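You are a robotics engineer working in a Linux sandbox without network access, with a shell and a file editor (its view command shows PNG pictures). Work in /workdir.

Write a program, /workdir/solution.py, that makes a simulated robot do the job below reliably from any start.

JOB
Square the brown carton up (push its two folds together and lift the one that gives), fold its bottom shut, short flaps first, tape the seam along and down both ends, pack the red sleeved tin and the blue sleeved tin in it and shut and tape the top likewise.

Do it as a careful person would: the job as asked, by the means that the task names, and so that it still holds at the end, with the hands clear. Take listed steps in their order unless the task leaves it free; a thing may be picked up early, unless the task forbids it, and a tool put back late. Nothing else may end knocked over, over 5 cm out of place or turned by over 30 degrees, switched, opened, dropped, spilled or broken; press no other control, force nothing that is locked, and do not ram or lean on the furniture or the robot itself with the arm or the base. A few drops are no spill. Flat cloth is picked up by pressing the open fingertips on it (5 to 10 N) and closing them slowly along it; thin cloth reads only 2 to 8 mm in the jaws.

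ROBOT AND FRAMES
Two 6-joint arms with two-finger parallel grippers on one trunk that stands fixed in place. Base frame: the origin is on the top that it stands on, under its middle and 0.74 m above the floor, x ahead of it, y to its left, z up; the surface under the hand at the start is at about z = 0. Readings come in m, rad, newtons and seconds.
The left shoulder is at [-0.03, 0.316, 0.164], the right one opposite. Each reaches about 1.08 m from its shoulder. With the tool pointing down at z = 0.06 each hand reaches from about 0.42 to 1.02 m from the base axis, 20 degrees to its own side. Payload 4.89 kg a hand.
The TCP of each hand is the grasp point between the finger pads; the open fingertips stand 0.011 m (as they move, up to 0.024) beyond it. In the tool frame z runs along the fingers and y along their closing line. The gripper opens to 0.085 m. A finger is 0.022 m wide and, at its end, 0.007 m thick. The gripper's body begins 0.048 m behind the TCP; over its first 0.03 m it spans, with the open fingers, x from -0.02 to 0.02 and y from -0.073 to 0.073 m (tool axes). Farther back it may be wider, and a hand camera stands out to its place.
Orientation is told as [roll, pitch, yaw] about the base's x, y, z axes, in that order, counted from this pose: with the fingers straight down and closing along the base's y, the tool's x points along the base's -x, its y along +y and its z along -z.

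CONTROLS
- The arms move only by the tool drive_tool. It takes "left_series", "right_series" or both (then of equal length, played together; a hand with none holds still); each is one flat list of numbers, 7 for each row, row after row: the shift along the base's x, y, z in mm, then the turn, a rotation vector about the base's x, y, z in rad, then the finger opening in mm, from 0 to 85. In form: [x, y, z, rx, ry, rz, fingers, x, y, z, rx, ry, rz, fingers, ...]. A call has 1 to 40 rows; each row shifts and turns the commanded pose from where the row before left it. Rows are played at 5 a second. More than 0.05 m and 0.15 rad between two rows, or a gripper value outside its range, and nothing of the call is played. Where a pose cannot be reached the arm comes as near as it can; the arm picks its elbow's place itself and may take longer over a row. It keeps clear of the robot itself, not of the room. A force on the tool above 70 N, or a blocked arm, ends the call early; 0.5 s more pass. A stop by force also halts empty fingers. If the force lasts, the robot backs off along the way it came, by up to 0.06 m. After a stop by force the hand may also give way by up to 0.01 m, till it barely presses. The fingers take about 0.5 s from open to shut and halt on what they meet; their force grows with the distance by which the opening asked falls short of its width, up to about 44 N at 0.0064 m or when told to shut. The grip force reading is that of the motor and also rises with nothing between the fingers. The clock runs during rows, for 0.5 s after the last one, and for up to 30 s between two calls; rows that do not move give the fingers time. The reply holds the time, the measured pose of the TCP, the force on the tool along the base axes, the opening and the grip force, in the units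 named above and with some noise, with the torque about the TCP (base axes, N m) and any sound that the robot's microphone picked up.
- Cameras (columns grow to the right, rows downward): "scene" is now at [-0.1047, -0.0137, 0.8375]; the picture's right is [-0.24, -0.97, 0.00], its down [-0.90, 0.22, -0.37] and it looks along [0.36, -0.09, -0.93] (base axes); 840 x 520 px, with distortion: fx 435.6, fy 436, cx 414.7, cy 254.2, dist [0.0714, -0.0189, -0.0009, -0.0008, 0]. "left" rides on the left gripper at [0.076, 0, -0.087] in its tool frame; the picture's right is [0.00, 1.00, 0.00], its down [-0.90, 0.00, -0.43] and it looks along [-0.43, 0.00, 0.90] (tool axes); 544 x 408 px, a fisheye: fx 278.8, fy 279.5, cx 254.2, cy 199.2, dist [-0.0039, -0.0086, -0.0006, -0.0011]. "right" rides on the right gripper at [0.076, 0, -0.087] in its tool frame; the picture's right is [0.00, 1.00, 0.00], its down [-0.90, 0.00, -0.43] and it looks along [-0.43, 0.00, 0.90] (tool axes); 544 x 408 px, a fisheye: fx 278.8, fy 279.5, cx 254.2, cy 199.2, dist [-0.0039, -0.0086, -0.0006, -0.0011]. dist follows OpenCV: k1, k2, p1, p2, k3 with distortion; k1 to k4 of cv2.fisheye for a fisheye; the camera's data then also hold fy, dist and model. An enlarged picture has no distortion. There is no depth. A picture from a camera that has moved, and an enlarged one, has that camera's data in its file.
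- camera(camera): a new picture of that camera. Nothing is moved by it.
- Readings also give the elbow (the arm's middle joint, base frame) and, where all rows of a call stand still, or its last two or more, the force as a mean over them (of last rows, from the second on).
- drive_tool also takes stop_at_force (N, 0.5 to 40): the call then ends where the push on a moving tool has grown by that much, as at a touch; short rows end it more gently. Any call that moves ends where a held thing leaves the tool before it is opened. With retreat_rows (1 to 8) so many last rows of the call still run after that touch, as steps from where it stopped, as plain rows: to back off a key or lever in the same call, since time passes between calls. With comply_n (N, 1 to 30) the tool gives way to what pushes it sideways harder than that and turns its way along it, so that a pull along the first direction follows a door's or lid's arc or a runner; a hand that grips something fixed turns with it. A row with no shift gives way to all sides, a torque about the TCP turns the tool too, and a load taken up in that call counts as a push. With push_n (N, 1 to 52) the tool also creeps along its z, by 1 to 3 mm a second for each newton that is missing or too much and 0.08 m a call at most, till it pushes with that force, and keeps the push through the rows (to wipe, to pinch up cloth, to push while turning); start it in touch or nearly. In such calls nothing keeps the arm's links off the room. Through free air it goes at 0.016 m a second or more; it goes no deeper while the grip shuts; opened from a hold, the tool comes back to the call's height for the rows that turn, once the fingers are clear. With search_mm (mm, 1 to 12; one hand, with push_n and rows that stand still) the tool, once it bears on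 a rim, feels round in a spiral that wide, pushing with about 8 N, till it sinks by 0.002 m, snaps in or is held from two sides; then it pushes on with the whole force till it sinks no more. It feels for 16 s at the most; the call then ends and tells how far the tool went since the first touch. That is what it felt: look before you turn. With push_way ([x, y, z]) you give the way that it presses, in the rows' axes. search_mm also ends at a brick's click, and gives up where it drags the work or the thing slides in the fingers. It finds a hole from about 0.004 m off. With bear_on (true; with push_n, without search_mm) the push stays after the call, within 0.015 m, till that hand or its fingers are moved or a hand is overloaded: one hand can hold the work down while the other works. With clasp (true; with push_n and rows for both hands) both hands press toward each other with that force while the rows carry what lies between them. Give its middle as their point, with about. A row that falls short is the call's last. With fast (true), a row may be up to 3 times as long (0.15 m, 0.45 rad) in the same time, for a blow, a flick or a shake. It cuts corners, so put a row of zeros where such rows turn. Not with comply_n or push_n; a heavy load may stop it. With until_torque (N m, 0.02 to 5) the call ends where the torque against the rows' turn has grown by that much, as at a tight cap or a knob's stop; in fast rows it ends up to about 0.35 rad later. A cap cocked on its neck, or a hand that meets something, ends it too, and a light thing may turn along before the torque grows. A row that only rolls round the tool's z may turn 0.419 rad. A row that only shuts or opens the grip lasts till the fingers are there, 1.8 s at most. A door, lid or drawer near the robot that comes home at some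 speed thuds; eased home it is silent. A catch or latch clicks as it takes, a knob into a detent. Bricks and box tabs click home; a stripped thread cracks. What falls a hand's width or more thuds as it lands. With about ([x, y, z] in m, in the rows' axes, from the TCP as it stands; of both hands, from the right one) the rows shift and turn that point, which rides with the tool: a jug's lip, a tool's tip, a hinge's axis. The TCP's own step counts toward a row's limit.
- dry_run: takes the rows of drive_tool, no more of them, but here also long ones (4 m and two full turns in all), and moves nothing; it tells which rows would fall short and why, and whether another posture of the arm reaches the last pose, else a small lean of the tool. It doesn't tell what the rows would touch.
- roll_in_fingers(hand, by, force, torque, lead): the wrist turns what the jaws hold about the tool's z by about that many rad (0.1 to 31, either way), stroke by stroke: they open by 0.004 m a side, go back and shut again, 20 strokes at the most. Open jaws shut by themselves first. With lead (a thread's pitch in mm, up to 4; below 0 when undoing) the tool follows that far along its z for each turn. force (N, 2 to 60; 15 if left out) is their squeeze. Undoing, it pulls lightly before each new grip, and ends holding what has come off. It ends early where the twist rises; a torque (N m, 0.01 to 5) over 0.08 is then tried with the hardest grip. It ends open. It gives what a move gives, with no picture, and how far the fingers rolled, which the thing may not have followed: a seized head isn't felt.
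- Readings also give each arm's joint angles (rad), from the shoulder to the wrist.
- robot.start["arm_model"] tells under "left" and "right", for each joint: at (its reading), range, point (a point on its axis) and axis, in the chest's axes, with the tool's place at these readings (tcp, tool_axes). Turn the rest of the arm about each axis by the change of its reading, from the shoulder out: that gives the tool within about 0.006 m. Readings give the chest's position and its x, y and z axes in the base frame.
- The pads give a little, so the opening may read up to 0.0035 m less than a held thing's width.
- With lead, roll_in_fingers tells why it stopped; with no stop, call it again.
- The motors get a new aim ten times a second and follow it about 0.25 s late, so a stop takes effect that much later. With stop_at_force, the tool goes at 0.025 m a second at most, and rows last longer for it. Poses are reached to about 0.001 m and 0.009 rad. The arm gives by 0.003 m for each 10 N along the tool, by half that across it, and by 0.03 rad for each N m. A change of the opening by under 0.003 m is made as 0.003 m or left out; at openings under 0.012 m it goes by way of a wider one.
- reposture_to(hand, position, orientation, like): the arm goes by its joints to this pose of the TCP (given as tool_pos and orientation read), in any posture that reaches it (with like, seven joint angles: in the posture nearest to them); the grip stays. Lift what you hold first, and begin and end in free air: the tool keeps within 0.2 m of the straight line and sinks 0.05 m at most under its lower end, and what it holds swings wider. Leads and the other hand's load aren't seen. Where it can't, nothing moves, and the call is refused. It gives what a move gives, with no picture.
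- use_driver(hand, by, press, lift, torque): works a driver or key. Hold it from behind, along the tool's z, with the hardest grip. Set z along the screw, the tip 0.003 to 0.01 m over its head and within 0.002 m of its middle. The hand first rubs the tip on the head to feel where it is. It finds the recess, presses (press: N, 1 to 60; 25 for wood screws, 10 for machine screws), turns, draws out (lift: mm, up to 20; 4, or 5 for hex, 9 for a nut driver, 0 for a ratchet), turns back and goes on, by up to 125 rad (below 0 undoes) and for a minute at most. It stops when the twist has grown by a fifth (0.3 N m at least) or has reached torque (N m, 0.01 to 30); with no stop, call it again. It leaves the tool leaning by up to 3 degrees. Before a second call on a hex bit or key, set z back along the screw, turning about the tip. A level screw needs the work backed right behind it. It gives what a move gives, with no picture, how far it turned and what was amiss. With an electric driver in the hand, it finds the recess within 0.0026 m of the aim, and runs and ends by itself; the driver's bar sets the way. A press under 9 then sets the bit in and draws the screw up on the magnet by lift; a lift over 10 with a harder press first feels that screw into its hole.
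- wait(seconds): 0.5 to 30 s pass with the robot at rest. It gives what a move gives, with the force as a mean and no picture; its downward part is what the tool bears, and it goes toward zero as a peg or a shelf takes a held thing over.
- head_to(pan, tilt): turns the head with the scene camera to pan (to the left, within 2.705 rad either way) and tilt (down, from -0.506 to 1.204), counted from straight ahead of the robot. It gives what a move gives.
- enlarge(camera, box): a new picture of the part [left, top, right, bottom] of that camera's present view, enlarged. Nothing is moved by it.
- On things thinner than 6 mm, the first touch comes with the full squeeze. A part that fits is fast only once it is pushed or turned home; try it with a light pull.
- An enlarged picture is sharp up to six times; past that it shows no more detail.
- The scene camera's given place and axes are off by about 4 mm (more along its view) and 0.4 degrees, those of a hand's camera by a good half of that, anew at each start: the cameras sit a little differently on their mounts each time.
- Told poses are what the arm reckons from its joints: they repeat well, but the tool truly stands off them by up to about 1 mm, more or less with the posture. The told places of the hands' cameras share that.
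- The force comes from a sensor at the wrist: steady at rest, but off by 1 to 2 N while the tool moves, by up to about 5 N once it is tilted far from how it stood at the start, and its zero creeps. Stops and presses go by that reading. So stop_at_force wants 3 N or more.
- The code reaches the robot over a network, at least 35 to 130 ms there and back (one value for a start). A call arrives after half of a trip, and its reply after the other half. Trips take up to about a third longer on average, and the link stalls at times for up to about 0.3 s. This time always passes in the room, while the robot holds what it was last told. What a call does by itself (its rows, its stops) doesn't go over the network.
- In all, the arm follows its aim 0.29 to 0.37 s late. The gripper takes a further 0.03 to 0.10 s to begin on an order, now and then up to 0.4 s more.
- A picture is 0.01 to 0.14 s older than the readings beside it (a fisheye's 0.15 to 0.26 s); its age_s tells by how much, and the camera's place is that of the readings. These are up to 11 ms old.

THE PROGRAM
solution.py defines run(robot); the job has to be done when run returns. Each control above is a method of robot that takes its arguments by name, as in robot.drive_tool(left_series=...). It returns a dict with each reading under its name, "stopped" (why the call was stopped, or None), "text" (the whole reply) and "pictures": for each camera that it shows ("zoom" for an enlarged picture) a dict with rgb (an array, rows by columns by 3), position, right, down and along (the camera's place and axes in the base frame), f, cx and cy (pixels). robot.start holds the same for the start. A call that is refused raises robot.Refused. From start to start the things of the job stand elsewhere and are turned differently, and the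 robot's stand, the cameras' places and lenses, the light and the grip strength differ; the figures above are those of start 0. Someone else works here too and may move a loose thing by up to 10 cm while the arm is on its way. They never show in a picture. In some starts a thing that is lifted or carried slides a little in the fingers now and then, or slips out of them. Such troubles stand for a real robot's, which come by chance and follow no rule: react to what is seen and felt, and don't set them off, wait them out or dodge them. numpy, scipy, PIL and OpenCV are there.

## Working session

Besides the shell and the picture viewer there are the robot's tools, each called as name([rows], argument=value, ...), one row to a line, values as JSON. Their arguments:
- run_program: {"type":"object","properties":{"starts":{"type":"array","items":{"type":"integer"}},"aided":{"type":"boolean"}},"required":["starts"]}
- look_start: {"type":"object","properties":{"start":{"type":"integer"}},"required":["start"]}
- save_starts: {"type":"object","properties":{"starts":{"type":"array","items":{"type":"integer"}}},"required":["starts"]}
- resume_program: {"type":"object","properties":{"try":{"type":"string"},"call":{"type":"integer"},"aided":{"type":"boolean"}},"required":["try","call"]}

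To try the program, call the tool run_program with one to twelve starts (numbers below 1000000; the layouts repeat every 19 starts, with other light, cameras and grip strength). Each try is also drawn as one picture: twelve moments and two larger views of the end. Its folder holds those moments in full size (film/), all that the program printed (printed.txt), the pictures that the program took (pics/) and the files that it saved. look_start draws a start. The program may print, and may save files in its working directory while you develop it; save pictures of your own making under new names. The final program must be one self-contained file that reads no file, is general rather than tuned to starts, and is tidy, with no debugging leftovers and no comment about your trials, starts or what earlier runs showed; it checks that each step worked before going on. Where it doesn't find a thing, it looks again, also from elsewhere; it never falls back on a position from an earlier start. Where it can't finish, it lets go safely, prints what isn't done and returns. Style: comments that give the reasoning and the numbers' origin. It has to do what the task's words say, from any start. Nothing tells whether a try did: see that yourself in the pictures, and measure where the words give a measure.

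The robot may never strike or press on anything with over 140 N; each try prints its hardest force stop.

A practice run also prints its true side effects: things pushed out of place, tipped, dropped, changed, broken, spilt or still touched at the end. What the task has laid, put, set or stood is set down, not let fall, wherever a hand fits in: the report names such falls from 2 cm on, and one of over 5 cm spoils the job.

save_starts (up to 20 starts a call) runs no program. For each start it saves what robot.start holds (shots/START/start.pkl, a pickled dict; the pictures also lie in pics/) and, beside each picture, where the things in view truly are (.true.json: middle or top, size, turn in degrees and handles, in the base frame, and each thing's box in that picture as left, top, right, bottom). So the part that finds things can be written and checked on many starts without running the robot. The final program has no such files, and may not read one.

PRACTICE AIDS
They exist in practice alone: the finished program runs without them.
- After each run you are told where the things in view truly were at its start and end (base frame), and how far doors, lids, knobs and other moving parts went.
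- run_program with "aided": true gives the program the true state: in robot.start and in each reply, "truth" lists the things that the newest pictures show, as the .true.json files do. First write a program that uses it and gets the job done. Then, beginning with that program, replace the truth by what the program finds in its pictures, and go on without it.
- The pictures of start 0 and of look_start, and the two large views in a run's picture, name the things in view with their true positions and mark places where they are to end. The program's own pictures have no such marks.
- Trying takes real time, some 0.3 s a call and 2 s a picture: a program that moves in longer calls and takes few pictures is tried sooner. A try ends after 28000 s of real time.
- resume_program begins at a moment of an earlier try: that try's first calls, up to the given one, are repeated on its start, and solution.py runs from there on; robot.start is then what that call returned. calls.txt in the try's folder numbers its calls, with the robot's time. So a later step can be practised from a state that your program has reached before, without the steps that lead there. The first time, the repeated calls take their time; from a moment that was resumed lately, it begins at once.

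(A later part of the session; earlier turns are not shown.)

View /workdir/v/a.png

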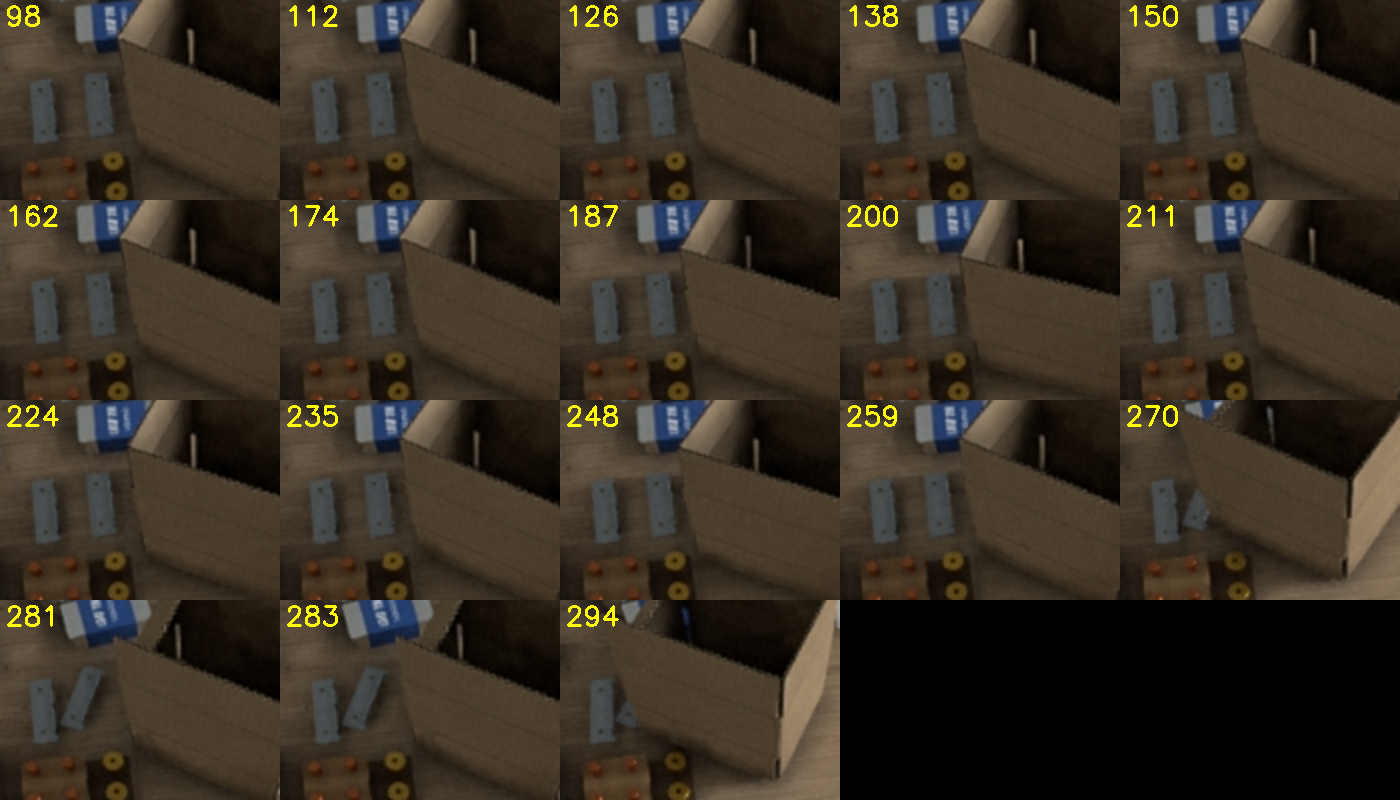

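```bash
cd /workdir; sed -n '/^17[5-9] /,/^18[2] /p;/^26[0-9] /p;/^28[4-9] /p;/^29[0-2] /p' runs/071_start44/log.txt | grep -v '^  ' | cut -c1-200 | head -40; grep -n "fold_short_flaps" runs/071_start39/log.txt runs/071_start47/log.txt | cut -c1-220; python - <<'E'
import pickle
g=open('/workdir/runs/071_start44/replies.pkl','rb'); last=None
while True:
    try: k,n,r=pickle.load(g)
    except EOFError: break
    if k in(46,55,59,60,61,64,67,69,71,72,77,80,82,83,88,180,181,193):
        print(k,{t['name'].replace('brown carton',''):t['now'] for t in r.get('truth') or () if 'now' in t and 'carton' in t['name']})
E
```

```text
175 box:1258/close_up:1182 t=456 enlarge scene
176 begin:593/travel:587 t=463 |l p[382,1,290] F[-0.5,0.8,0.9] M[-0.05,-0.11,0.07] w0.0
177 begin:593/travel:587 t=466 |r p[224,-233,290] F[-0.1,-0.3,1.3] M[-0.01,0.01,0.0] w0.0
178 check_in_place:1825/glance:1155 t=466 camera scene
179 fold_short_flaps:2107 t=469 |l p[382,2,240] F[0.0,0.3,0.6] M[0.02,-0.04,0.05] w0.0 |r p[223,-232,240] F[-0.2,0.3,1.2] M[-0.1,0.01,0.0] w0.0
180 fold_short_flaps:2109 t=471 |l p[371,-16,245] F[1.3,2.7,0.6] M[0.05,-0.07,0.02] w0.0 |r p[236,-213,245] F[-1.6,-2.2,1.3] M[-0.13,0.0,-0.04] w0.0 STOP stopped in row 8 (right hand): the force on th
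181 open:1880/grip:524 t=473 |l p[370,-16,246] F[1.7,3.8,-0.3] M[0.02,-0.09,0.03] w15.7
182 open:1880/grip:524 t=474 |r p[236,-213,246] F[-1.4,-3.2,0.4] M[-0.1,0.14,0.0] w15.7
260 box:1258/close_up:1182 t=641 enlarge scene
261 begin:593/travel:587 t=648 |l p[388,-7,290] F[0.0,1.5,0.8] M[-0.15,-0.04,0.1] w0.0
262 begin:593/travel:587 t=650 |r p[214,-229,290] F[0.1,0.0,1.2] M[-0.06,0.05,0.01] w0.0
263 check_in_place:1825/glance:1155 t=650 camera scene
264 fold_short_flaps:2107 t=653 |l p[388,-7,240] F[-0.1,0.2,1.0] M[0.04,-0.04,0.07] w0.0 |r p[212,-229,240] F[0.3,0.2,1.8] M[-0.1,0.1,0.02] w0.0
265 fold_short_flaps:2109 t=660 |l p[330,-80,174] F[-0.3,0.5,0.6] M[0.0,-0.07,0.07] w0.0 |r p[271,-157,174] F[-0.4,-0.2,1.2] M[-0.04,-0.02,-0.01] w0.0
266 fold_short_flaps:2110/wait:527 t=663 |l p[330,-80,174] F[-0.5,0.2,0.8] M[0.03,-0.12,0.08] w0.0 |r p[271,-157,174] F[-0.4,-0.3,1.2] M[-0.04,0.0,0.0] w0.0
267 fold_short_flaps:2111 t=666 |l p[349,-55,288] F[0.1,0.4,-0.2] M[-0.03,0.01,0.03] w0.0 |r p[251,-181,288] F[-0.1,0.0,0.7] M[-0.05,0.0,-0.02] w0.0
268 clear_view:1145/fold_back:608 t=671 |l p[290,384,502] F[-0.7,-0.9,-0.7] M[0.17,-0.13,-0.03] w0.0
269 clear_view:1145/fold_back:608 t=674 |r p[290,-385,503] F[0.8,-0.5,-1.0] M[0.01,0.03,-0.06] w0.0
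284 box:1258/close_up:1182 t=704 enlarge scene
285 begin:593/travel:587 t=712 |l p[382,17,290] F[0.8,0.7,0.4] M[-0.03,0.08,0.04] w0.0
286 begin:593/travel:587 t=715 |r p[237,-225,291] F[-0.4,0.2,1.7] M[-0.11,-0.01,-0.01] w0.0
287 check_in_place:1825/glance:1155 t=715 camera scene
288 fold_short_flaps:2107 t=718 |l p[382,17,240] F[0.0,0.6,0.8] M[0.0,-0.05,0.07] w0.0 |r p[238,-226,240] F[-0.7,0.7,1.8] M[-0.19,-0.04,-0.03] w0.0
289 fold_short_flaps:2109 t=725 |l p[334,-62,173] F[0.1,0.5,0.9] M[0.02,-0.04,0.06] w0.0 |r p[286,-146,173] F[-0.1,0.6,2.0] M[-0.17,0.04,-0.01] w0.0
290 fold_short_flaps:2110/wait:527 t=728 |l p[334,-63,173] F[0.2,0.5,1.2] M[0.01,-0.03,0.06] w0.0 |r p[286,-146,173] F[-0.3,0.7,2.1] M[-0.2,0.01,-0.02] w0.0
291 fold_short_flaps:2111 t=730 |l p[349,-36,288] F[0.2,0.7,0.3] M[-0.05,-0.02,0.04] w0.0 |r p[270,-173,288] F[-0.1,0.0,1.1] M[-0.06,0.03,-0.01] w0.0
292 clear_view:1145/fold_back:608 t=735 |l p[290,384,503] F[-0.1,-1.1,-1.0] M[0.2,-0.11,0.02] w0.0
runs/071_start39/log.txt:139:90 fold_short_flaps:2107 t=232 |l p[389,98,241] F[1.0,-0.4,0.8] M[0.08,0.13,-0.08] w0.0 |r p[193,-106,240] F[-0.2,-0.5,-0.3] M[0.06,-0.05,0.04] w0.0
runs/071_start39/log.txt:140:91 fold_short_flaps:2109 t=239 |l p[325,32,175] F[0.8,-1.6,3.4] M[-0.03,0.04,-0.03] w0.0 |r p[257,-38,175] F[-1.3,0.1,3.1] M[0.05,-0.16,0.01] w0.0
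runs/071_start39/log.txt:141:92 fold_short_flaps:2110/wait:527 t=241 |l p[325,32,175] F[1.3,-1.4,3.2] M[-0.05,0.13,-0.05] w0.0 |r p[257,-38,175] F[-1.1,-0.2,2.5] M[0.08,-0.13,0.03] w0.0
runs/071_start39/log.txt:142:93 fold_short_flaps:2111 t=244 |l p[346,54,289] F[0.6,0.4,-0.3] M[-0.06,0.12,-0.04] w0.0 |r p[235,-61,288] F[-0.9,-0.5,-0.5] M[0.07,-0.15,0.0] w0.0
runs/071_start39/log.txt:510:344 fold_short_flaps:2107 t=836 |l p[391,98,168] F[1.7,-0.6,0.7] M[0.09,0.26,-0.09] w0.0 |r p[194,-105,169] F[-0.7,-0.8,-0.6] M[0.15,-0.12,0.05] w0.0
runs/071_start39/log.txt:511:345 fold_short_flaps:2109 t=843 |l p[326,31,103] F[0.5,-1.9,3.2] M[-0.07,0.15,-0.04] w0.0 |r p[259,-38,104] F[1.3,0.6,1.6] M[0.2,-0.2,0.02] w0.0
runs/071_start39/log.txt:512:346 fold_short_flaps:2110/wait:527 t=846 |l p[326,32,102] F[0.2,-1.9,2.8] M[-0.08,0.15,-0.03] w0.0 |r p[259,-38,103] F[0.9,1.2,0.8] M[0.16,-0.23,0.01] w0.0
runs/071_start39/log.txt:513:347 fold_short_flaps:2111 t=848 |l p[348,54,216] F[0.6,0.3,0.4] M[-0.04,0.14,-0.04] w0.0 |r p[237,-61,218] F[-1.0,-0.3,-1.2] M[0.12,-0.18,-0.01] w0.0
runs/071_start47/log.txt:142:91 fold_short_flaps:2107 t=250 |l p[392,97,240] F[-0.6,-0.2,0.1] M[-0.01,-0.08,0.07] w0.0 |r p[194,-104,239] F[-0.1,-0.3,-0.4] M[0.04,-0.04,0.0] w0.0
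runs/071_start47/log.txt:143:92 fold_short_flaps:2109 t=256 |l p[326,31,174] F[-0.8,-1.5,2.8] M[-0.08,-0.08,0.07] w0.0 |r p[259,-38,174] F[-0.9,1.1,2.8] M[-0.02,-0.03,-0.02] w0.0
runs/071_start47/log.txt:144:93 fold_short_flaps:2110/wait:527 t=259 |l p[327,31,174] F[-0.8,-1.9,2.3] M[-0.06,-0.06,0.07] w0.0 |r p[259,-38,174] F[-0.7,0.6,2.3] M[0.01,-0.05,-0.01] w0.0
runs/071_start47/log.txt:145:94 fold_short_flaps:2111 t=262 |l p[348,54,288] F[-0.2,-0.1,-0.3] M[-0.03,-0.03,0.03] w0.0 |r p[237,-60,288] F[-0.3,0.2,-0.4] M[-0.03,-0.06,-0.02] w0.0
runs/071_start47/log.txt:393:270 fold_short_flaps:2107 t=716 |l p[397,88,169] F[-0.3,-0.4,0.1] M[-0.02,-0.06,0.05] w0.0 |r p[193,-106,170] F[-0.1,0.7,0.3] M[-0.12,0.0,-0.04] w0.0
runs/071_start47/log.txt:394:271 fold_short_flaps:2109 t=723 |l p[329,24,104] F[0.0,-1.4,3.1] M[-0.07,-0.11,0.06] w0.0 |r p[260,-42,103] F[1.4,2.7,2.6] M[0.01,0.03,0.0] w0.0
runs/071_start47/log.txt:395:272 fold_short_flaps:2110/wait:527 t=726 |l p[329,24,103] F[0.2,-1.6,2.9] M[-0.04,-0.1,0.04] w0.0 |r p[260,-42,103] F[1.5,2.8,2.4] M[-0.03,0.05,-0.01] w0.0
runs/071_start47/log.txt:396:273 fold_short_flaps:2111 t=728 |l p[351,46,218] F[-0.2,-0.2,0.2] M[-0.02,-0.03,0.06] w0.0 |r p[237,-64,217] F[0.1,0.5,-0.1] M[-0.07,0.01,-0.04] w0.0
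46 {' left wall': 2.0, ' back wall': 178.0, ' left bottom flap': 0.0, ' left top flap': 0.0}
55 {' left wall': 91.4, ' left top flap': 0.0, ' left bottom flap': 0.0, ' back wall': 88.6, ' right bottom flap': -1.5}
59 {' right bottom flap': -1.4, ' back wall': 45.0, ' back bottom flap': 3.5, ' back top flap': -0.7, ' front bottom flap': 1.2, ' front top flap': 0.1, ' left wall': 135.0, ' left bottom flap': -0.7, ' left top flap': 0.0}
60 {' right bottom flap': -1.4, ' back wall': 45.0, ' back bottom flap': 3.5, ' back top flap': -0.7, ' front bottom flap': 1.2, ' front top flap': 0.1, ' left wall': 135.0, ' left bottom flap': -0.7, ' left top flap': 0.0}
61 {' right bottom flap': -1.3, ' back wall': 89.8, ' back top flap': -0.7, ' back bottom flap': 3.5, ' front bottom flap': 1.2, ' front top flap': 0.1, ' left wall': 90.2, ' left bottom flap': -0.7, ' left top flap': 0.0}
64 {' back wall': 89.8, ' back bottom flap': 3.5, ' back top flap': -0.7}
67 {' right wall': 90.2, ' left wall': 90.2, ' left bottom flap': -0.7, ' right top flap': 0.0, ' right bottom flap': -1.3, ' left top flap': 0.0}
69 {' left wall': 89.9, ' right wall': 89.9, ' left bottom flap': -0.7, ' right top flap': 0.0, ' right bottom flap': -1.3, ' left top flap': 0.0}
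71 {' left wall': 91.1, ' right wall': 91.1, ' right bottom flap': -1.3, ' left bottom flap': -0.7, ' left top flap': 0.0, ' right top flap': 0.0, ' back wall': 88.9, ' back bottom flap': 3.5, ' front bottom flap': 1.2}
72 {' left wall': 91.0, ' right wall': 91.0, ' right bottom flap': -1.3, ' left bottom flap': -0.7, ' left top flap': 0.0, ' right top flap': 0.0, ' back wall': 89.0}
77 {' right bottom flap': -1.3, ' front bottom flap': 1.2, ' back bottom flap': 3.5, ' right wall': 91.0}
80 {' front bottom flap': 1.2, ' left bottom flap': -0.7, ' right bottom flap': -1.3, ' back bottom flap': 3.5, ' left wall': 91.0, ' right wall': 91.0, ' back wall': 89.0, ' front top flap': 0.1, ' left top flap': 0.0, ' right top flap': 0.0, ' back top flap': -0.3}
82 {' front bottom flap': 5.2, ' left bottom flap': -0.7, ' right bottom flap': -1.3, ' back bottom flap': 3.5, ' left wall': 90.5, ' right wall': 90.5, ' back wall': 89.5, ' front top flap': 0.1, ' left top flap': 0.0, ' right top flap': 0.0, ' back top flap': 0.0}
83 {' front bottom flap': 5.3, ' left bottom flap': -0.7, ' right bottom flap': -1.3, ' back bottom flap': 3.5, ' left wall': 91.1, ' right wall': 91.1, ' back wall': 88.9, ' front top flap': 0.0, ' left top flap': 0.0, ' right top flap': 0.0, ' back top flap': 0.4}
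88 {' right bottom flap': -1.3, ' back bottom flap': 3.5, ' right wall': 91.1, ' front bottom flap': 1.1, ' back wall': 88.9}
180 {' left bottom flap': 2.4, ' right bottom flap': 2.5, ' left wall': 88.8, ' right wall': 88.8, ' front bottom flap': 1.2, ' back bottom flap': 3.5, ' back wall': 91.2, ' left top flap': 0.0, ' right top flap': 0.0, ' front top flap': 0.1}
181 {' right bottom flap': 2.4, ' left bottom flap': 2.5, ' left wall': 87.8, ' right wall': 87.8, ' back bottom flap': 3.4, ' front bottom flap': 1.2, ' back wall': 92.2, ' left top flap': 0.0, ' right top flap': 0.0, ' back top flap': 0.5}
193 {' right bottom flap': 2.3, ' left bottom flap': 2.6, ' left wall': 85.6, ' right wall': 85.6, ' front bottom flap': 1.2, ' back bottom flap': 3.3, ' back wall': 94.4, ' left top flap': 0.0, ' right top flap': 0.0, ' front top flap': 0.1}
```

```bash
cd /workdir; python - <<'E'
import pickle
g=open('/workdir/runs/071_start44/replies.pkl','rb'); last=None
while True:
    try: k,n,r=pickle.load(g)
    except EOFError: break
    if k in(260,263,264,265,267,288,289):
        print(k,{t['name'].replace('brown carton','').replace(' bottom flap','B'):t['now'] for t in r.get('truth') or () if 'now' in t and 'carton' in t['name'] and 'top' not in t['name']},[(t['name'],t.get('centre') or t['top'],t['yaw']) for t in r.get('truth') or () if t['name'] in('brown carton','brown carton inside')])
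E
for r in runs/0{57,58,6*,71}*; do [ -f $r/log.txt ] && awk -v r=$r '/^STEP/{s=$2} /BOX/&&(s==2||s==3){l=$0} END{if(l)print substr(r,6),l}' $r/log.txt; done | cut -c1-130; ls runs/071_start44/pics | sed -n '60,75p' | tr '\n' ' '
```

```text
260 {' rightB': 1.4, ' backB': 3.1, ' right wall': 81.9, ' frontB': 1.3, ' back wall': 98.1} [('brown carton', [0.244, -0.07, 0.127], -125.0), ('brown carton inside', [0.307, -0.114, 0.171], -125.0)]
263 {' rightB': 1.4, ' leftB': 1.5, ' right wall': 81.9, ' left wall': 81.9, ' backB': 3.1, ' frontB': 1.3, ' back wall': 98.1} [('brown carton', [0.244, -0.07, 0.127], -125.0), ('brown carton inside', [0.307, -0.114, 0.171], -125.0)]
264 {' rightB': 1.4, ' leftB': 1.5, ' right wall': 81.9, ' left wall': 81.9, ' backB': 3.1, ' frontB': 1.3, ' back wall': 98.1} [('brown carton', [0.244, -0.07, 0.127], -125.0), ('brown carton inside', [0.307, -0.114, 0.171], -125.0)]
265 {' rightB': 1.5, ' right wall': 83.2, ' frontB': -1.5, ' backB': 3.1, ' back wall': 96.8, ' leftB': 33.2, ' left wall': 83.2} [('brown carton', [0.294, -0.008, 0.127], -125.0), ('brown carton inside', [0.357, -0.052, 0.171], -125.0)]
267 {' rightB': 1.5, ' frontB': -1.5, ' backB': 3.1, ' leftB': 33.2, ' right wall': 83.2, ' back wall': 96.8, ' left wall': 83.2} [('brown carton', [0.294, -0.008, 0.127], -125.0), ('brown carton inside', [0.357, -0.052, 0.171], -125.0)]
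288 {' rightB': 1.4, ' leftB': 33.4, ' left wall': 92.2, ' right wall': 92.2, ' frontB': 1.1, ' backB': 0.9, ' back wall': 87.8} [('brown carton', [0.249, -0.066, 0.127], -124.0), ('brown carton inside', [0.313, -0.108, 0.171], -124.0)]
289 {' rightB': 0.6, ' right wall': 87.7, ' frontB': 1.1, ' backB': 0.9, ' back wall': 92.3, ' leftB': 34.2, ' left wall': 87.7} [('brown carton', [0.29, 0.004, 0.127], -121.0)]
057_start48   BOX (307 -2 -85.3) up-1 [0, 0, 0, 0] a90 err(7 -5 -3.3) lb=0 rb=-0
057_start51   BOX (269 -80 -66.5) up-1 [0, 0, 0, 0] a90 err(2 -7 -0.5) bb=1 fb=1 rb=1 rw=86
058_start32   BOX (271 -76 -66.1) up-1 [0, 0, 0, 0] a89 err(-0 -0 1.9) bb=1 fb=1 rb=1 rw=90
058_start43   BOX (283 -49 -91.7) up0 [0, 0, 0, 0] a60 err(-4 4 -0.7) bw=119
058_start57   BOX (287 -75 -78.1) up-1 [-3, 0, 6, 0] a84 err(-10 5 4.9) bb=8 fb=1 rb=-2 rw=90
060_start70   BOX (256 -55 -75.6) up-1 [-3, 0, 3, 0] a89 err(-3 0 0.4) fb=0 rb=-0 rw=90
060_start76   BOX (302 -39 -85.5) up-1 [0, -3, 3, 3] a89 err(5 -6 -4.5) lb=0 rb=0 rw=85
067_start41   BOX (298 -11 -85.7) up-1 [-3, 0, 0, 0] a90 err(4 -3 -3.7) lb=0 rb=0
071_start39   BOX (289 29 -99.5) up-1 [0, 0, 0, -3] a89 err(1 -1 0.5) lb=0 rb=-0
071_start44   BOX (297 -122 -85.3) up-1 [-3, 0, 6, 0] a89 err(-3 4 0.7) bb=4 fb=1 rb=-1 rw=91
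071_start45   BOX (336 -87 -90.2) up-1 [0, -3, 0, 0] a88 err(4 -4 -1.2) bb=0 fb=0 rb=-0 rw=87
071_start46   BOX (335 -90 -90.6) up-1 [0, 0, 0, 0] a90 err(4 -3 -0.6) bb=0 fb=0 rb=0 rw=90
071_start47   BOX (298 -12 -83.6) up-1 [0, 0, 0, 0] a89 err(3 -4 -1.6) lb=0 rb=-0
071_start61   BOX (335 -88 -89.7) up-1 [0, 3, 0, 0] a89 err(4 -1 0.3) bb=0 fb=0 rb=-0 rw=89
154_zoom.png 157_right.json 157_right.png 166_scene.json 166_scene.png 167_zoom.json 167_zoom.png 170_right.json 170_right.png 179_scene.json 179_scene.png 180_zoom.json 180_zoom.png 183_right.json 183_right.png 192_scene.json 
```

```bash
cd /workdir; sed -n 268,296p src/e_job.py; cat > /tmp/q1.py <<'E'
import sys; sys.path.insert(0,'/workdir/dev')
from see import *
j=job_at('071_start44',2,46); flat=S.on_table(0.289,-0.136,-83); c=j.cell
for a in range(10,136,8):
    tool=S.giving_fold_hand(flat,a,0,0); q=j.right.solve(tool)[0]
    tools,A,B=j.right.shape(q,0.05); wall=flat@S.pose(2*S.INNER[1]*(S.X*S.cos(a)+S.Z*S.sin(a))+S.Z*0.006)
    o=[]
    for k in (1,2):
        pts=A[k]+(B[k]-A[k])*np.linspace(0,1,30)[:,None]
        o.append(round(1000*(S.block_distance(pts,wall,np.array([0.1,0.125,0.002])).min()-S.RADII[k])))
    print(a,o,end='; ')
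E
OMP_NUM_THREADS=1 python /tmp/q1.py
```

```text
    # ---- moves

    def closing(self, box):
        """All moves that pack the standing box, if it has a bottom, and shut its upper end."""
        moves = [*self.taping(box), *self.short_folding(box), *self.long_folding(box)]
        return moves + [self.packing(box, corner) for corner in (1, -1) if box.shut]

    @staticmethod
    def squaring(flat, slide, first=2):
        """The outlines of both hands' moves in squaring from this angle on, the carton sliding lengthwise between them."""
        slid = flat @ pose(X * slide)
        stations = [(flat, max(first, angle)) for angle in (0, 0, 45, 60)] + [(slid, max(first, angle)) for angle in (65, 90, 105, 135)]
        fixed = [fixed_fold_hand(flat, 0.012, 0.06), fixed_fold_hand(flat, 0.012), *[fixed_fold_hand(frame, 0) for frame, _ in stations[2:5]],
                 *[fixed_fold_hand(slid, gap, height, 25) for gap, height in ((0.003, 0.0095), (0.05, 0.06), (0.05, 0.15))]]
        giving = [giving_fold_hand(flat, first, 0.012, 0.05), giving_fold_hand(flat, first, 0.012, 0),
                  *[giving_fold_hand(frame, angle, 0, 0) for frame, angle in stations[2:]]]
        return Move(fixed), Move(giving, [frame @ pose(2 * INNER[1] * (X * cos(angle) + Z * sin(angle))) for frame, angle in stations])

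    def together(self, fixed, giving):
        """Rate the two moves of squaring. The upper wall rises to the height of the arms' shoulders."""
        with self.supposing(without=["box"], carton=[(np.array(giving.way), UPPER_WALL)]):
            self.cell.choose(self.right, [giving], 0.05, work="carton")   # the left hand leaves when the walls are upright
            return self.cell.choose(self.left, [fixed], 0.05, work="carton", beside=giving.balls[:6]), giving

    @staticmethod
    def floor_way(place, goal, room_at):
        """Corners (x, y, yaw) of a way over the table; room_at gives the room at each of a list of poses."""
        start, end = table_place(place), table_place(goal)
10 [72, 86]; 18 [53, 67]; 26 [35, 50]; 34 [20, 36]; 42 [8, 26]; 50 [1, 20]; 58 [1, 21]; 66 [6, 25]; 74 [16, 34]; 82 [27, 44]; 90 [40, 57]; 98 [55, 73]; 106 [72, 90]; 114 [91, 109]; 122 [110, 128]; 130 [129, 147]; 
```

```bash
cd /workdir; cat > /tmp/q1.py <<'E'
import sys; sys.path.insert(0,'/workdir/dev')
from see import *
R=S.Arm('right')
for r in sorted(glob.glob('runs/05[78]*')+glob.glob('runs/060*')+glob.glob('runs/071*')):
    t=open(r+'/log.txt').read(); i=t.find(' square:'); m=re.findall(r'carton \(.*?\) true \((.*?)\)',t[:i])
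    if not m: continue
    x,y,yaw=map(float,m[-1].split()); flat=S.on_table(x/1000,y/1000,yaw); best=[]
    for a in range(10,62,4):
        tool=S.giving_fold_hand(flat,a,0,0); q=R.solve(tool)[0]
        tools,A,B=R.shape(q,0.05); wall=flat@S.pose(2*S.INNER[1]*(S.X*S.cos(a)+S.Z*S.sin(a))+S.Z*0.006)
        pts=A[1]+(B[1]-A[1])*np.linspace(0,1,30)[:,None]
        best.append(round(1000*(S.block_distance(pts,wall,np.array([0.1,0.125,0.002])).min()-S.RADII[1])))
    print(r[5:],m[-1],min(best),re.findall(r'bb=-?\d+',t[i:])[:1])
E
OMP_NUM_THREADS=1 python /tmp/q1.py
```

```text
057_start48 307 78 -84.0 159 ['bb=0']
057_start51 198 -62 -69.0 9 ['bb=1']
058_start32 202 -58 -70.0 12 ['bb=1']
058_start33 225 -61 -79.0 -1 []
058_start43 293 -184 -92.0 -31 []
058_start57 285 -143 -86.0 -16 ['bb=8']
060_start70 226 -42 -76.0 24 ['bb=1']
060_start76 283 -64 -84.0 33 ['bb=0']
071_start39 303 134 -96.0 202 ['bb=0']
071_start44 289 -136 -83.0 0 ['bb=4']
071_start45 338 -103 -91.0 43 ['bb=0']
071_start46 339 -106 -95.0 28 ['bb=0']
071_start47 308 -23 -86.0 75 ['bb=0']
071_start61 335 -105 -90.0 42 ['bb=0']
```

```bash
cd /workdir; cat > /tmp/e.py <<'E'
exec(open('/tmp/ed1.py').read())
f='c_things.py'
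sub(f,'''UPPER_WALL = np.array([INNER[0] - 0.01, FLAT_HALF_WIDTH, 2 * CARD])   # half sizes, with its flaps, short of the hands at its ends
''','''UPPER_WALL = np.array([INNER[0] - 0.005, FLAT_HALF_WIDTH + 0.01, 2 * CARD])   # half sizes, short of the hands; a mere touch bends its flaps
''')
f='e_job.py'
sub(f,'''for angle in (0, 0, 45, 60)]''','''for angle in (0, 0, 48, 58)]''')
sub(f,'''    def short_folding(self, box):
        """Both hands' moves that fold a short flap each, so that their pushes cancel."""
''','''    def spreading(self, box):
        """Both hands' moves that bend a long flap outward each, from inside."""
        def moves(outward):
            found = []
            for lean, aside, camera in product((20, 10, 30), (0, 15, -15), (outward, -outward)):
                rotation = turn(Y, aside) @ leaning(outward, lean, camera)
                inside, out = (box.ground() @ touching(outward * far + Z * (box.top() + 0.05), rotation, SHUT, outward) for far in (0.05, 0.1))
                found.append(Move([raised(inside, 0.06), inside, out, inside, raised(inside, 0.06)]))
            return found

        with self.supposing(box=box.walls()):
            return self.cell.choose_pair(moves(Y), SHUT, moves(-Y), SHUT, "box")

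    def short_folding(self, box):
        """Both hands' moves that fold a short flap each, so that their pushes cancel."""
''')
sub(f,'''    def fold_short_flaps(self):
''','''    def long_flaps_are_clear(self):
        """A long flap that leans in by over 2 degrees is in the way of the short ones' corners."""
        return self.flaps_clear.get(self.box.upper_end, max(self.box.folded[2:]) < 2)

    def spread_long_flaps(self):
        pair = self.plan.spreading(self.box)
        self.cell.begin(*pair)
        self.check_in_place()
        self.cell.play(pair, 1, 2, 0.008, guard=6)
        self.cell.play(pair, 2, None, 0.008, guard=15)
        self.flaps_clear[self.box.upper_end] = True

    def fold_short_flaps(self):
''')
sub(f,'''        self.set_box(box.but(folded=(65, 65, 0, 0)), box)
        cell.play(pair, 2, -3, 0.005, guard=20)   # a crease takes less than 10 N
''','''        self.set_box(box.but(folded=(65, 65) + box.folded[2:]), box)
        self.flaps_clear[box.upper_end] = False   # if another try is needed, they were not
        cell.play(pair, 2, 4, 0.005, guard=9)   # a crease takes 4 N; further on, a flap may also rub along the long ones
        cell.play(pair, 4, -3, 0.005, guard=20)
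''')
sub(f,'''        self.gun_stays = self.shoved = False
''','''        self.gun_stays = self.shoved = False
        self.flaps_clear = {}  # for each end of the box, where that is known better than by sight
''')
sub(f,'''self.plan.closing, (lambda: min(self.box.folded[:2]) > 45, self.fold_short_flaps)),''','''self.plan.closing, (self.long_flaps_are_clear, self.spread_long_flaps),
                            (lambda: min(self.box.folded[:2]) > 45, self.fold_short_flaps)),''')
E
python /tmp/e.py; cat dev/kmock.py | head -70
```

```text
# kinematic mock of the whole job on true layouts: kmock.py K [K..]
import sys,time,pickle,io,contextlib,traceback
sys.path.insert(0,'/workdir/dev')
import lay, xlib
src=''.join(open('/workdir/src/'+f).read() for f in('a_geo.py','b_arm.py','c_things.py','e_job.py'))
S=type(sys)('S'); exec(compile(src,'SRC','exec'),S.__dict__); import numpy as np
open('/tmp/SRC.py','w').write(src)
def true_map(k):
    dy,dx,th,B=lay.layout(k)
    P=np.stack(list(np.meshgrid(*[S.MAP_LOW[i]+S.MAP_STEP*np.arange(S.MAP_SHAPE[i]) for i in(0,1)],indexing='ij'))+[np.zeros(S.MAP_SHAPE)+0.003],-1)
    d=np.min([xlib.sdf(P,*b) for n,b in B.items()]+[P[...,1]-(dy-0.8),P[...,0]+0.12-dx],0)
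    return np.maximum(d,0),{n:[B[n]] for n in('leaf','leaf2','wall')},th
class Rob:
    class Refused(Exception): pass
    def __init__(s,k):
        s.d=pickle.load(open(f'/workdir/shots/{k}/start.pkl','rb')); s.t=0; s.n=0; s.low=[]
        s.q={h:xlib.qof(s.d,h) for h in('left','right')}; s.M={h:xlib.fk(h,s.q[h]) for h in s.q}; s.w={h:0.085 for h in s.q}; s.start=s.reply(); s.held={}
    def reply(s):
        r=dict(s.d,text='',stopped=None,heard='rip snap')
        for h in s.q: r[h+'_tool_pos']=list(s.M[h][:3,3]); r[h+'_orientation']=xlib.rpy(s.M[h]); r[h+'_joint angles']=xlib.q7(s.q[h]); r[h+'_grip_width']=s.w[h]
        return r
    def drive_tool(s,left_series=None,right_series=None,**kw):
        ser={h:np.reshape(v,(-1,7)) for h,v in(('left',left_series),('right',right_series)) if v is not None}; s.n+=1; s.t+=0.6; worst=(9,)
        for i in range(len(list(ser.values())[0])):
            s.t+=max(0.2,max(np.linalg.norm(v[i,:3]) for v in ser.values())/25*('stop_at_force' in kw))
            for h,v in ser.items():
                assert np.linalg.norm(v[i,:3])<=50 and np.linalg.norm(v[i,3:6])<=0.15 and 0<=v[i,6]<=85,v[i]
                s.M[h]=xlib.T(s.M[h][:3,3]+v[i,:3]/1000,xlib.Rot.from_rotvec(v[i,3:6]).as_matrix()@s.M[h][:3,:3]); s.w[h]=max(v[i,6]/1000,s.held.get(h,0))
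                if v[i,6]>0: s.held.pop(h,0)
                q=xlib.ik(h,s.M[h]); c=xlib.clear(h,q,s.q['left' if h=='right' else 'right'],s.w[h])
                if np.abs(q-s.q[h]).max()>0.7: c=(-0.4,'jump%d'%np.abs(q-s.q[h]).argmax())
                s.q[h]=q; worst=min(worst,c+(h,))
        if worst[0]<0: s.low.append((s.step,[f.name for f in traceback.extract_stack() if f.filename=='SRC'][-3:-1],worst))
        return s.reply()
    def wait(s,seconds): s.t+=seconds; return s.reply()
def go(k,seed=None):
    """seed: also move one thing by 10 cm at a random approach"""
    rob=Rob(k); places,bench,clutter=pickle.load(open('/workdir/dev/surv/%d.pkl'%k,'rb')); tall={'bench':bench}
    rng=np.random.default_rng(seed); when=[-1 if seed is None else rng.integers(0,24) if seed>=100 else seed]; notes=[]
    def disturb(name):
        when[0]-=1
        if when[0]!=-1: return
        c=job.cell
        for _ in range(500):
            a=rng.random()*6.283; step=np.array([[0.095*np.cos(a),0.095*np.sin(a),rng.uniform(-20,20)]])
            f0=job.box.frame if name=='box' else job.places[name]; mid=S.pose(S.X*S.FLAT_MIDDLE*(name=='carton')); f=S.shifted(f0@mid,step)[0]@np.linalg.inv(mid)
            pts=job.box.points() if name=='box' else S.CARTON_POINTS if name=='carton' else S.BALLS[name]
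            if job.plan.floor_room([f],pts,[name]).min()>0.012:
                notes.append('MOVED %s in "%s" to %s'%(name,rob.step,np.round(f[:2,3],2).tolist()))
                if name=='box': job.set_box(job.box.but(frame=f))
                else: job.set_place(name,f)
                return f
    class Eyes:
        def __init__(s,cell): s.cell=cell
        def survey(s):
            c=s.cell; c.blocks.update(tall); c.clutter=clutter
            c.drive({a:[S.raised(a.aim,0.42-a.aim[2,3])] for a in c.arms}); c.fold_back(*c.arms)
            return places
        def loose_thing(s,name,places,arm):
            job.set_place(name,places[name]); f=disturb(name)
            if f is None: rob.held[arm.side]=0.022 if name=='gun' else 0.057
            return places[name] if f is None else f
        def grip_on_gun(s,a,g): return g
    rooms={}
    if not hasattr(S.Cell,'begin0'): S.Cell.begin0=S.Cell.begin; S.Cell.grip0=S.Cell.grip; S.Cell.drive0=S.Cell.drive
    def begin(c,*m,**k): rooms[rob.step]=min(rooms.get(rob.step,1),*[x.room for x in m]); S.Cell.begin0(c,*m,**k)
    def grip(c,arm,op):
        fr=traceback.extract_stack()[-2].name
        if op==0 and fr=='pick': rob.held[arm.side]=0.022 if arm.opening<0.06 else 0.057
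        if op==0 and fr=='pinch': rob.held[arm.side]=0.0036
```

```bash
cd /workdir; sed -n 70,130p dev/kmock.py
```

```text
        if op==0 and fr=='pinch': rob.held[arm.side]=0.0036
        S.Cell.grip0(c,arm,op)
    def drive(c,paths,*a,**k):
        S.Cell.drive0(c,paths,*a,**k); fr=[f for f in traceback.extract_stack() if f.filename=='SRC']
        f=next((f for f in fr if f.name in('clasp','square')),None)
        if f:   # forces as if in touch
            n=drive.count[f.lineno]=drive.count.get(f.lineno,0); line=src.split('\n')[f.lineno-1]
            if 'pair, 2, 3' in line or 'squeeze, -' in line: c.right.force=c.right.force+8*S.unit((c.right.tool-c.left.tool)[:3,3])
    drive.count={}
    S.Cell.begin=begin; S.Cell.grip=grip; S.Cell.drive=drive; S.Eyes=Eyes; S.Cell.press=lambda *a: None
    def check(j):
        if traceback.extract_stack()[-2].name!='let_go' and disturb('box' if j.box else 'carton') is not None: raise S.Trouble('moved')
    def look(j):
        j.packed|=set(j.missing())
        if seed is not None:   # things end a little off
            if j.box and j.shapes and np.abs(j.box.frame-j.shapes[0].frame).max()>1e-6 or j.box and 'carton' in j.places:
                j.box=j.box.but(frame=S.shifted(j.box.frame,rng.normal(0,[0.004,0.004,1.8])[None])[0])
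            elif not j.box and np.abs(j.places['carton']-j.squaring_site).max()<1e-9: j.set_place('carton',S.shifted(j.places['carton'],rng.normal(0,[0.005,0.004,2.5])[None])[0])
        if j.box:
            j.forget('carton'); b=j.box
            if j.shapes and j.shapes[0].folded[2]>max(40,b.folded[2]+5): b=j.shapes[0]
            j.set_box(b)
            if b.folded[2]>80:
                try: j.cell.begin(j.plan.peeking(b))
                except S.Trouble: notes.append('nopeek')
                j.set_box(S.Box(b.frame,b.shut+(b.upper_end,)))
        j.cell.fold_back(*j.cell.arms)
    S.Job.check_in_place=check; S.Job.look_around=look
    if not hasattr(S.Planner,'sliding0'): S.Planner.sliding0=S.Planner.sliding
    def sliding(p,*a):
        r=S.Planner.sliding0(p,*a)
        if not r or len(r)>8: notes.append('gunway%d'%len(r or []))
        return r
    S.Planner.sliding=sliding; S.print=lambda m: notes.append(m[30:-1]) if 'moved' not in m and 'not where' not in m else None
    job=S.Job(rob); t0=time.time(); out=''; acts=[]; a0=job.attempt
    job.attempt=lambda a: (acts.append(getattr(a,'__name__','pack')),a0(a))
    try:
        for what,step in [('survey',job.survey),('plan',job.choose_sites)]+[(s[0],S.partial(job.accomplish,s[1:])) for s in job.steps()]:
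            rob.step=what
            cache='/tmp/plan%d.pkl'%k; keys='taping_site turning_site sense squaring_site rolling_site gun_spot gun_stays reserved'.split()
            if what=='plan' and seed is not None: job.__dict__.update(pickle.load(open(cache,'rb'))); job.rolling_site=S.Box(job.rolling_site); continue
            step()
            if what=='plan':
                pickle.dump({**{x:getattr(job,x) for x in keys},'rolling_site':job.rolling_site.frame},open(cache,'wb')); P=lambda f: np.round(S.table_place(f),2).tolist()
                out+=' W%s S%s T%s%+d gun%s %.0fs'%(P(job.taping_site),P(job.squaring_site)+P(job.rolling_site.frame)[1:2],P(job.turning_site),job.sense,P(job.gun_spot)+[job.gun_stays],time.time()-t0)
        res='OK'
    except Exception as e:
        res='FAIL %s: %r %s'%(what,e,[(f.name,f.lineno) for f in traceback.extract_tb(e.__traceback__) if f.filename=='SRC'][-3:])
    go.job=job
    print(k,'' if seed is None else seed,res,'sim %.0f cpu %.0f'%(rob.t,time.time()-t0),'n%d'%len(acts),{a:acts.count(a) for a in acts if acts.count(a)>2} or '',out.replace(', ',','),list(dict.fromkeys(notes)) or '',{k[-12:]:round(v*1000) for k,v in rooms.items() if v<0.006} or '',rob.low[:1] or '',flush=True)
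if __name__=='__main__':
    for k in sys.argv[1:]: go(*map(int,k.split(':')))
```

```bash
cd /workdir; sed -i "s/    job=S.Job(rob); t0=time.time(); out=''/    job=S.Job(rob); job.flaps_clear={1:False,-1:False}; t0=time.time(); out=''/" dev/kmock.py; (W=330 dev/kall.sh > /tmp/k.txt 2>&1 &); cat > /tmp/x.py <<'E'
def _fg(j): j.gun_spot=j.gun_home=j.places['gun']
Job.fetch_gun=_fg
_sp=Job.spread_long_flaps
def _sp2(j):
    pair = j.plan.spreading(j.box); c=j.cell
    c.begin(*pair); j.check_in_place(); c.play(pair, 1, 2, 0.008, guard=6); c.play(pair,2,3,0.008,guard=15,settle=True); flaps('out'); c.play(pair,3,None,0.008); j.flaps_clear[j.box.upper_end]=True
Job.spread_long_flaps=_sp2
E
python dev/build.py dev 071_start44 4 last=5 /tmp/x.py
```

```text
resume 071_start44 call 77
```

resume_program(try="071_start44", call=77, aided=true)

```text
start 44: the program ran to its end; ended at 362 s after 56 calls; force stops 0; side effects: none; picture: runs/072_start44/film.png
truly, at the start (base frame, m): brown carton middle [0.086, -0.244, 0.002], turned -7.0 degrees; red sleeved tin middle [0.2, -0.065, 0.021], turned 18.0 degrees; brown carton inside top [0.081, -0.289, 0.079], turned -7.0 degrees; blue sleeved tin middle [0.432, -0.045, 0.021], turned 35.0 degrees; round pie tin middle [0.565, -0.045, 0.023], turned -90.0 degrees; round pie tin middle [0.57, 0.08, 0.023], turned -90.0 degrees; red tape gun middle [0.193, -0.611, 0.029], turned 26.0 degrees; end handle middle [0.375, 0.057, 0.009], turned -90.0 degrees; leaflet middle [0.54, -0.413, 0.133], turned -88.0 degrees; round pie tin middle [0.57, -0.75, 0.023], turned -90.0 degrees; end handle middle [0.375, 0.132, 0.009], turned -90.0 degrees; brown carton right top flap middle [0.27, -0.18, 0.004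], turned to -0.0 degrees (shut 90.0, open 0.0); thumb nut middle [0.274, 0.045, 0.018], turned -90.0 degrees; brown carton back top flap middle [0.245, -0.173, 0.011], turned to 0.0 degrees (shut 90.0, open 0.0); tack pin middle [0.274, 0.1, 0.025], turned -90.0 degrees; brown carton right wall middle [0.26, -0.264, 0.004], turned to 2.0 degrees (shut 90.0, open 0.0)
truly, at the end (base frame, m): brown carton middle [0.245, -0.068, 0.127], turned -126.0 degrees; red sleeved tin middle [0.054, 0.135, 0.021], turned 44.0 degrees; brown carton inside top [0.307, -0.113, 0.171], turned -126.0 degrees; blue sleeved tin middle [0.478, 0.014, 0.021], turned -2.0 degrees; brown carton back bottom flap middle [0.371, -0.167, 0.215], turned to -10.0 degrees (shut 90.0, open 0.0); brown carton right bottom flap middle [0.266, -0.17, 0.188], turned to 66.8 degrees (shut 90.0, open 0.0); brown carton right wall middle [0.245, -0.197, 0.127], turned to 87.9 degrees (shut 90.0, open 0.0); brown carton front bottom flap middle [0.239, -0.064, 0.215], turned to -9.8 degrees (shut 90.0, open 0.0); brown carton back wall middle [0.365, -0.163, 0.127], turned to 92.1 degrees (shut 90.0, open 0.0)
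truly, parts that move: brown carton right top flap turns from 90 (shut) to 0 (open) degrees: -0 at the start, -0 to -0 on the way, 0 at the end; brown carton back top flap turns from 90 (shut) to 0 (open) degrees: 0 at the start, -0.8 to 0.8 on the way, 0.5 at the end; brown carton right wall turns from 90 (shut) to 0 (open) degrees: 2 at the start, 2 to 135 on the way, 87.9 at the end; brown carton front top flap turns from 90 (shut) to 0 (open) degrees: 0 at the start, 0 to 0.6 on the way, 0.6 at the end; brown carton left top flap turns from 90 (shut) to 0 (open) degrees: 0 at the start, 0 to 0 on the way, 0 at the end; brown carton back wall turns from 90 (shut) to 0 (open) degrees: 178 at the start, 45 to 178 on the way, 92.1 at the end; brown carton back bottom flap turns from 90 (shut) to 0 (open) degrees: 0 at the start, -26.1 to 3.8 on the way, -10 at the end; brown carton left wall turns from 90 (shut) to 0 (open) degrees: 2 at the start, 2 to 135 on the way, 87.9 at the end
Letting go and looking again: the box is not where it was.
done
steps 4@77 real 131
```

```bash
cd /workdir; grep -vE 'fold_back|  find (gun|red|blue)|again' runs/072_start44/log.txt | sed -n '/spread\|_sp2/,$p' | cut -c1-220 | head -50
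```

```text
114 _sp2:2477 t=312 |l p[266,-90,255] F[0.0,0.0,0.0] M[0.01,-0.03,0.0] w0.0 |r p[342,-146,255] F[-0.4,0.7,1.4] M[-0.14,-0.1,0.04] w0.0
115 _sp2:2477 t=315 |l p[227,-61,256] F[6.7,-4.6,-0.1] M[-0.09,-0.11,-0.02] w0.0 |r p[381,-175,255] F[-6.6,5.8,1.5] M[-0.11,0.04,0.06] w0.0
116 _sp2:2477/flaps:2438 t=315 enlarge scene
    out bb=-26 bt=1 bw=92 fb=-26 ft=0 lb=-1 lt=0 lw=88 rb=-1 rt=0 rw=88 [([0.306, -0.114, 0.177], -126.0)]
117 _sp2:2477 t=319 |l p[266,-89,316] F[0.4,0.5,-0.7] M[-0.09,-0.01,-0.05] w0.0 |r p[342,-146,315] F[-0.4,0.6,1.4] M[-0.11,-0.1,0.03] w0.0
120 look:1162/glance:1158 t=328 camera scene
  find_box (313 -119 -124.5) up-1 [0, -3, 3, 3] a89 err(7 -5 1.5) 0.69
121 box:1265/close_up:1185 t=328 enlarge scene
  BOX (305 -117 -126.0) up-1 [0, -3, 3, -12] a89 err(-1 -3 -0.0) bb=-10 bw=92 fb=-10 rb=-1 rw=88
  rooms [24, 24]
122 begin:595/travel:589 t=334 |l p[388,-3,290] F[0.0,0.4,0.7] M[-0.01,-0.04,0.04] w0.0
123 begin:595/travel:589 t=337 |r p[222,-232,290] F[0.0,-0.2,0.9] M[-0.03,0.03,0.01] w0.0
124 check_in_place:1851/glance:1158 t=337 camera scene
  find_box (307 -112 -122.1) up-1 [0, -3, 3, -12] a89 err(1 2 3.9) 0.70
125 fold_short_flaps:2145 t=340 |l p[388,-4,240] F[-0.2,0.5,0.8] M[0.0,-0.05,0.05] w0.0 |r p[222,-232,240] F[-0.1,0.5,1.1] M[-0.12,0.03,0.0] w0.0
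126 fold_short_flaps:2148 t=342 |l p[372,-26,245] F[2.4,3.7,0.8] M[0.0,-0.02,0.04] w0.0 |r p[238,-209,244] F[-2.7,-3.6,0.6] M[0.0,-0.05,-0.02] w0.0
127 fold_short_flaps:2149 t=348 |l p[334,-79,175] F[0.1,-1.6,3.4] M[0.01,-0.08,0.06] w0.0 |r p[276,-156,174] F[0.2,1.3,3.6] M[-0.02,0.0,-0.01] w0.0
128 fold_short_flaps:2150/wait:529 t=350 |l p[334,-78,174] F[-0.2,-2.1,2.5] M[0.01,-0.05,0.04] w0.0 |r p[276,-156,174] F[0.6,1.5,3.3] M[-0.03,0.0,0.0] w0.0
129 fold_short_flaps:2151 t=353 |l p[351,-53,288] F[0.2,-0.5,-0.2] M[0.09,0.01,0.02] w0.0 |r p[258,-182,287] F[0.4,-0.2,0.0] M[0.0,0.06,0.02] w0.0
132 look:1162/glance:1158 t=361 camera scene
  find_box (304 -113 -126.0) up-1 [65, 65, 3, -12] a89 err(-3 -0 -0.0) 0.65
133 box:1265/close_up:1185 t=361 enlarge scene
  BOX (306 -115 -127.5) up-1 [66, 66, -12, -12] a89 err(-1 -2 -1.5) bb=-10 bw=92 fb=-10 rb=67 rw=88
```

```bash
cd /workdir; grep -B4 -A8 'TROUBLE' runs/072_start44/log.txt | grep -vE 'fold_back|  find (gun|red|blue)|again' | cut -c1-200; cat > /tmp/e.py <<'E'
exec(open('/tmp/ed1.py').read())
f='e_job.py'
sub(f,'for far in (0.05, 0.1))','for far in (0.05, 0.096))')
sub(f,'''    def spread_long_flaps(self):
        pair = self.plan.spreading(self.box)
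        self.cell.begin(*pair)
        self.check_in_place()
        self.cell.play(pair, 1, 2, 0.008, guard=6)
        self.cell.play(pair, 2, None, 0.008, guard=15)
        self.flaps_clear[self.box.upper_end] = True
''','''    def spread_long_flaps(self):
        """Bend the long flaps out by 20 degrees; they spring back to about 6."""
        cell, box, pair = self.cell, self.box, self.plan.spreading(self.box)
        cell.begin(*pair)
        self.check_in_place()
        cell.play(pair, 1, 2, 0.008, guard=6)
        self.set_box(box.but(folded=box.folded[:2] + (-6, -6)))
        cell.play(pair, 2, None, 0.008, guard=15)
        self.flaps_clear[box.upper_end] = True
''')
E
python /tmp/e.py
```

```text
  rooms [10]
89 begin:595/travel:589 t=256 |l p[248,-80,298] F[-0.2,0.7,0.7] M[-0.08,-0.03,0.03] w40.0
90 check_in_place:1851/glance:1158 t=256 camera scene
  find_box (316 -116 -118.9) up-1 [-3, 0, 6, 0] a89 err(11 2 5.1) 0.63
  !!TROUBLE ('the box is not where it was',) steer:2030 check_in_place:1856
91 open:1906/grip:526 t=260 |l p[248,-80,298] F[-0.5,0.6,0.2] M[-0.07,-0.07,0.03] w56.0
92 open:1906/grip:526 t=262 |r p[292,-385,503] F[0.3,-1.2,-1.5] M[0.05,-0.07,0.02] w16.0
93 check_in_place:1851/glance:1158 t=262 camera scene
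  find_box (316 -116 -119.1) up-1 [-3, 0, 6, 0] a89 err(11 2 4.9) 0.63
94 let_go:1872/withdraw:556 t=266 |l p[248,-80,298] F[-0.7,0.8,0.7] M[-0.1,-0.1,0.02] w56.0 |r p[291,-385,503] F[0.3,-0.8,-1.6] M[0.02,-0.07,0.0] w16.0
96 look:1162/glance:1158 t=270 camera scene
```

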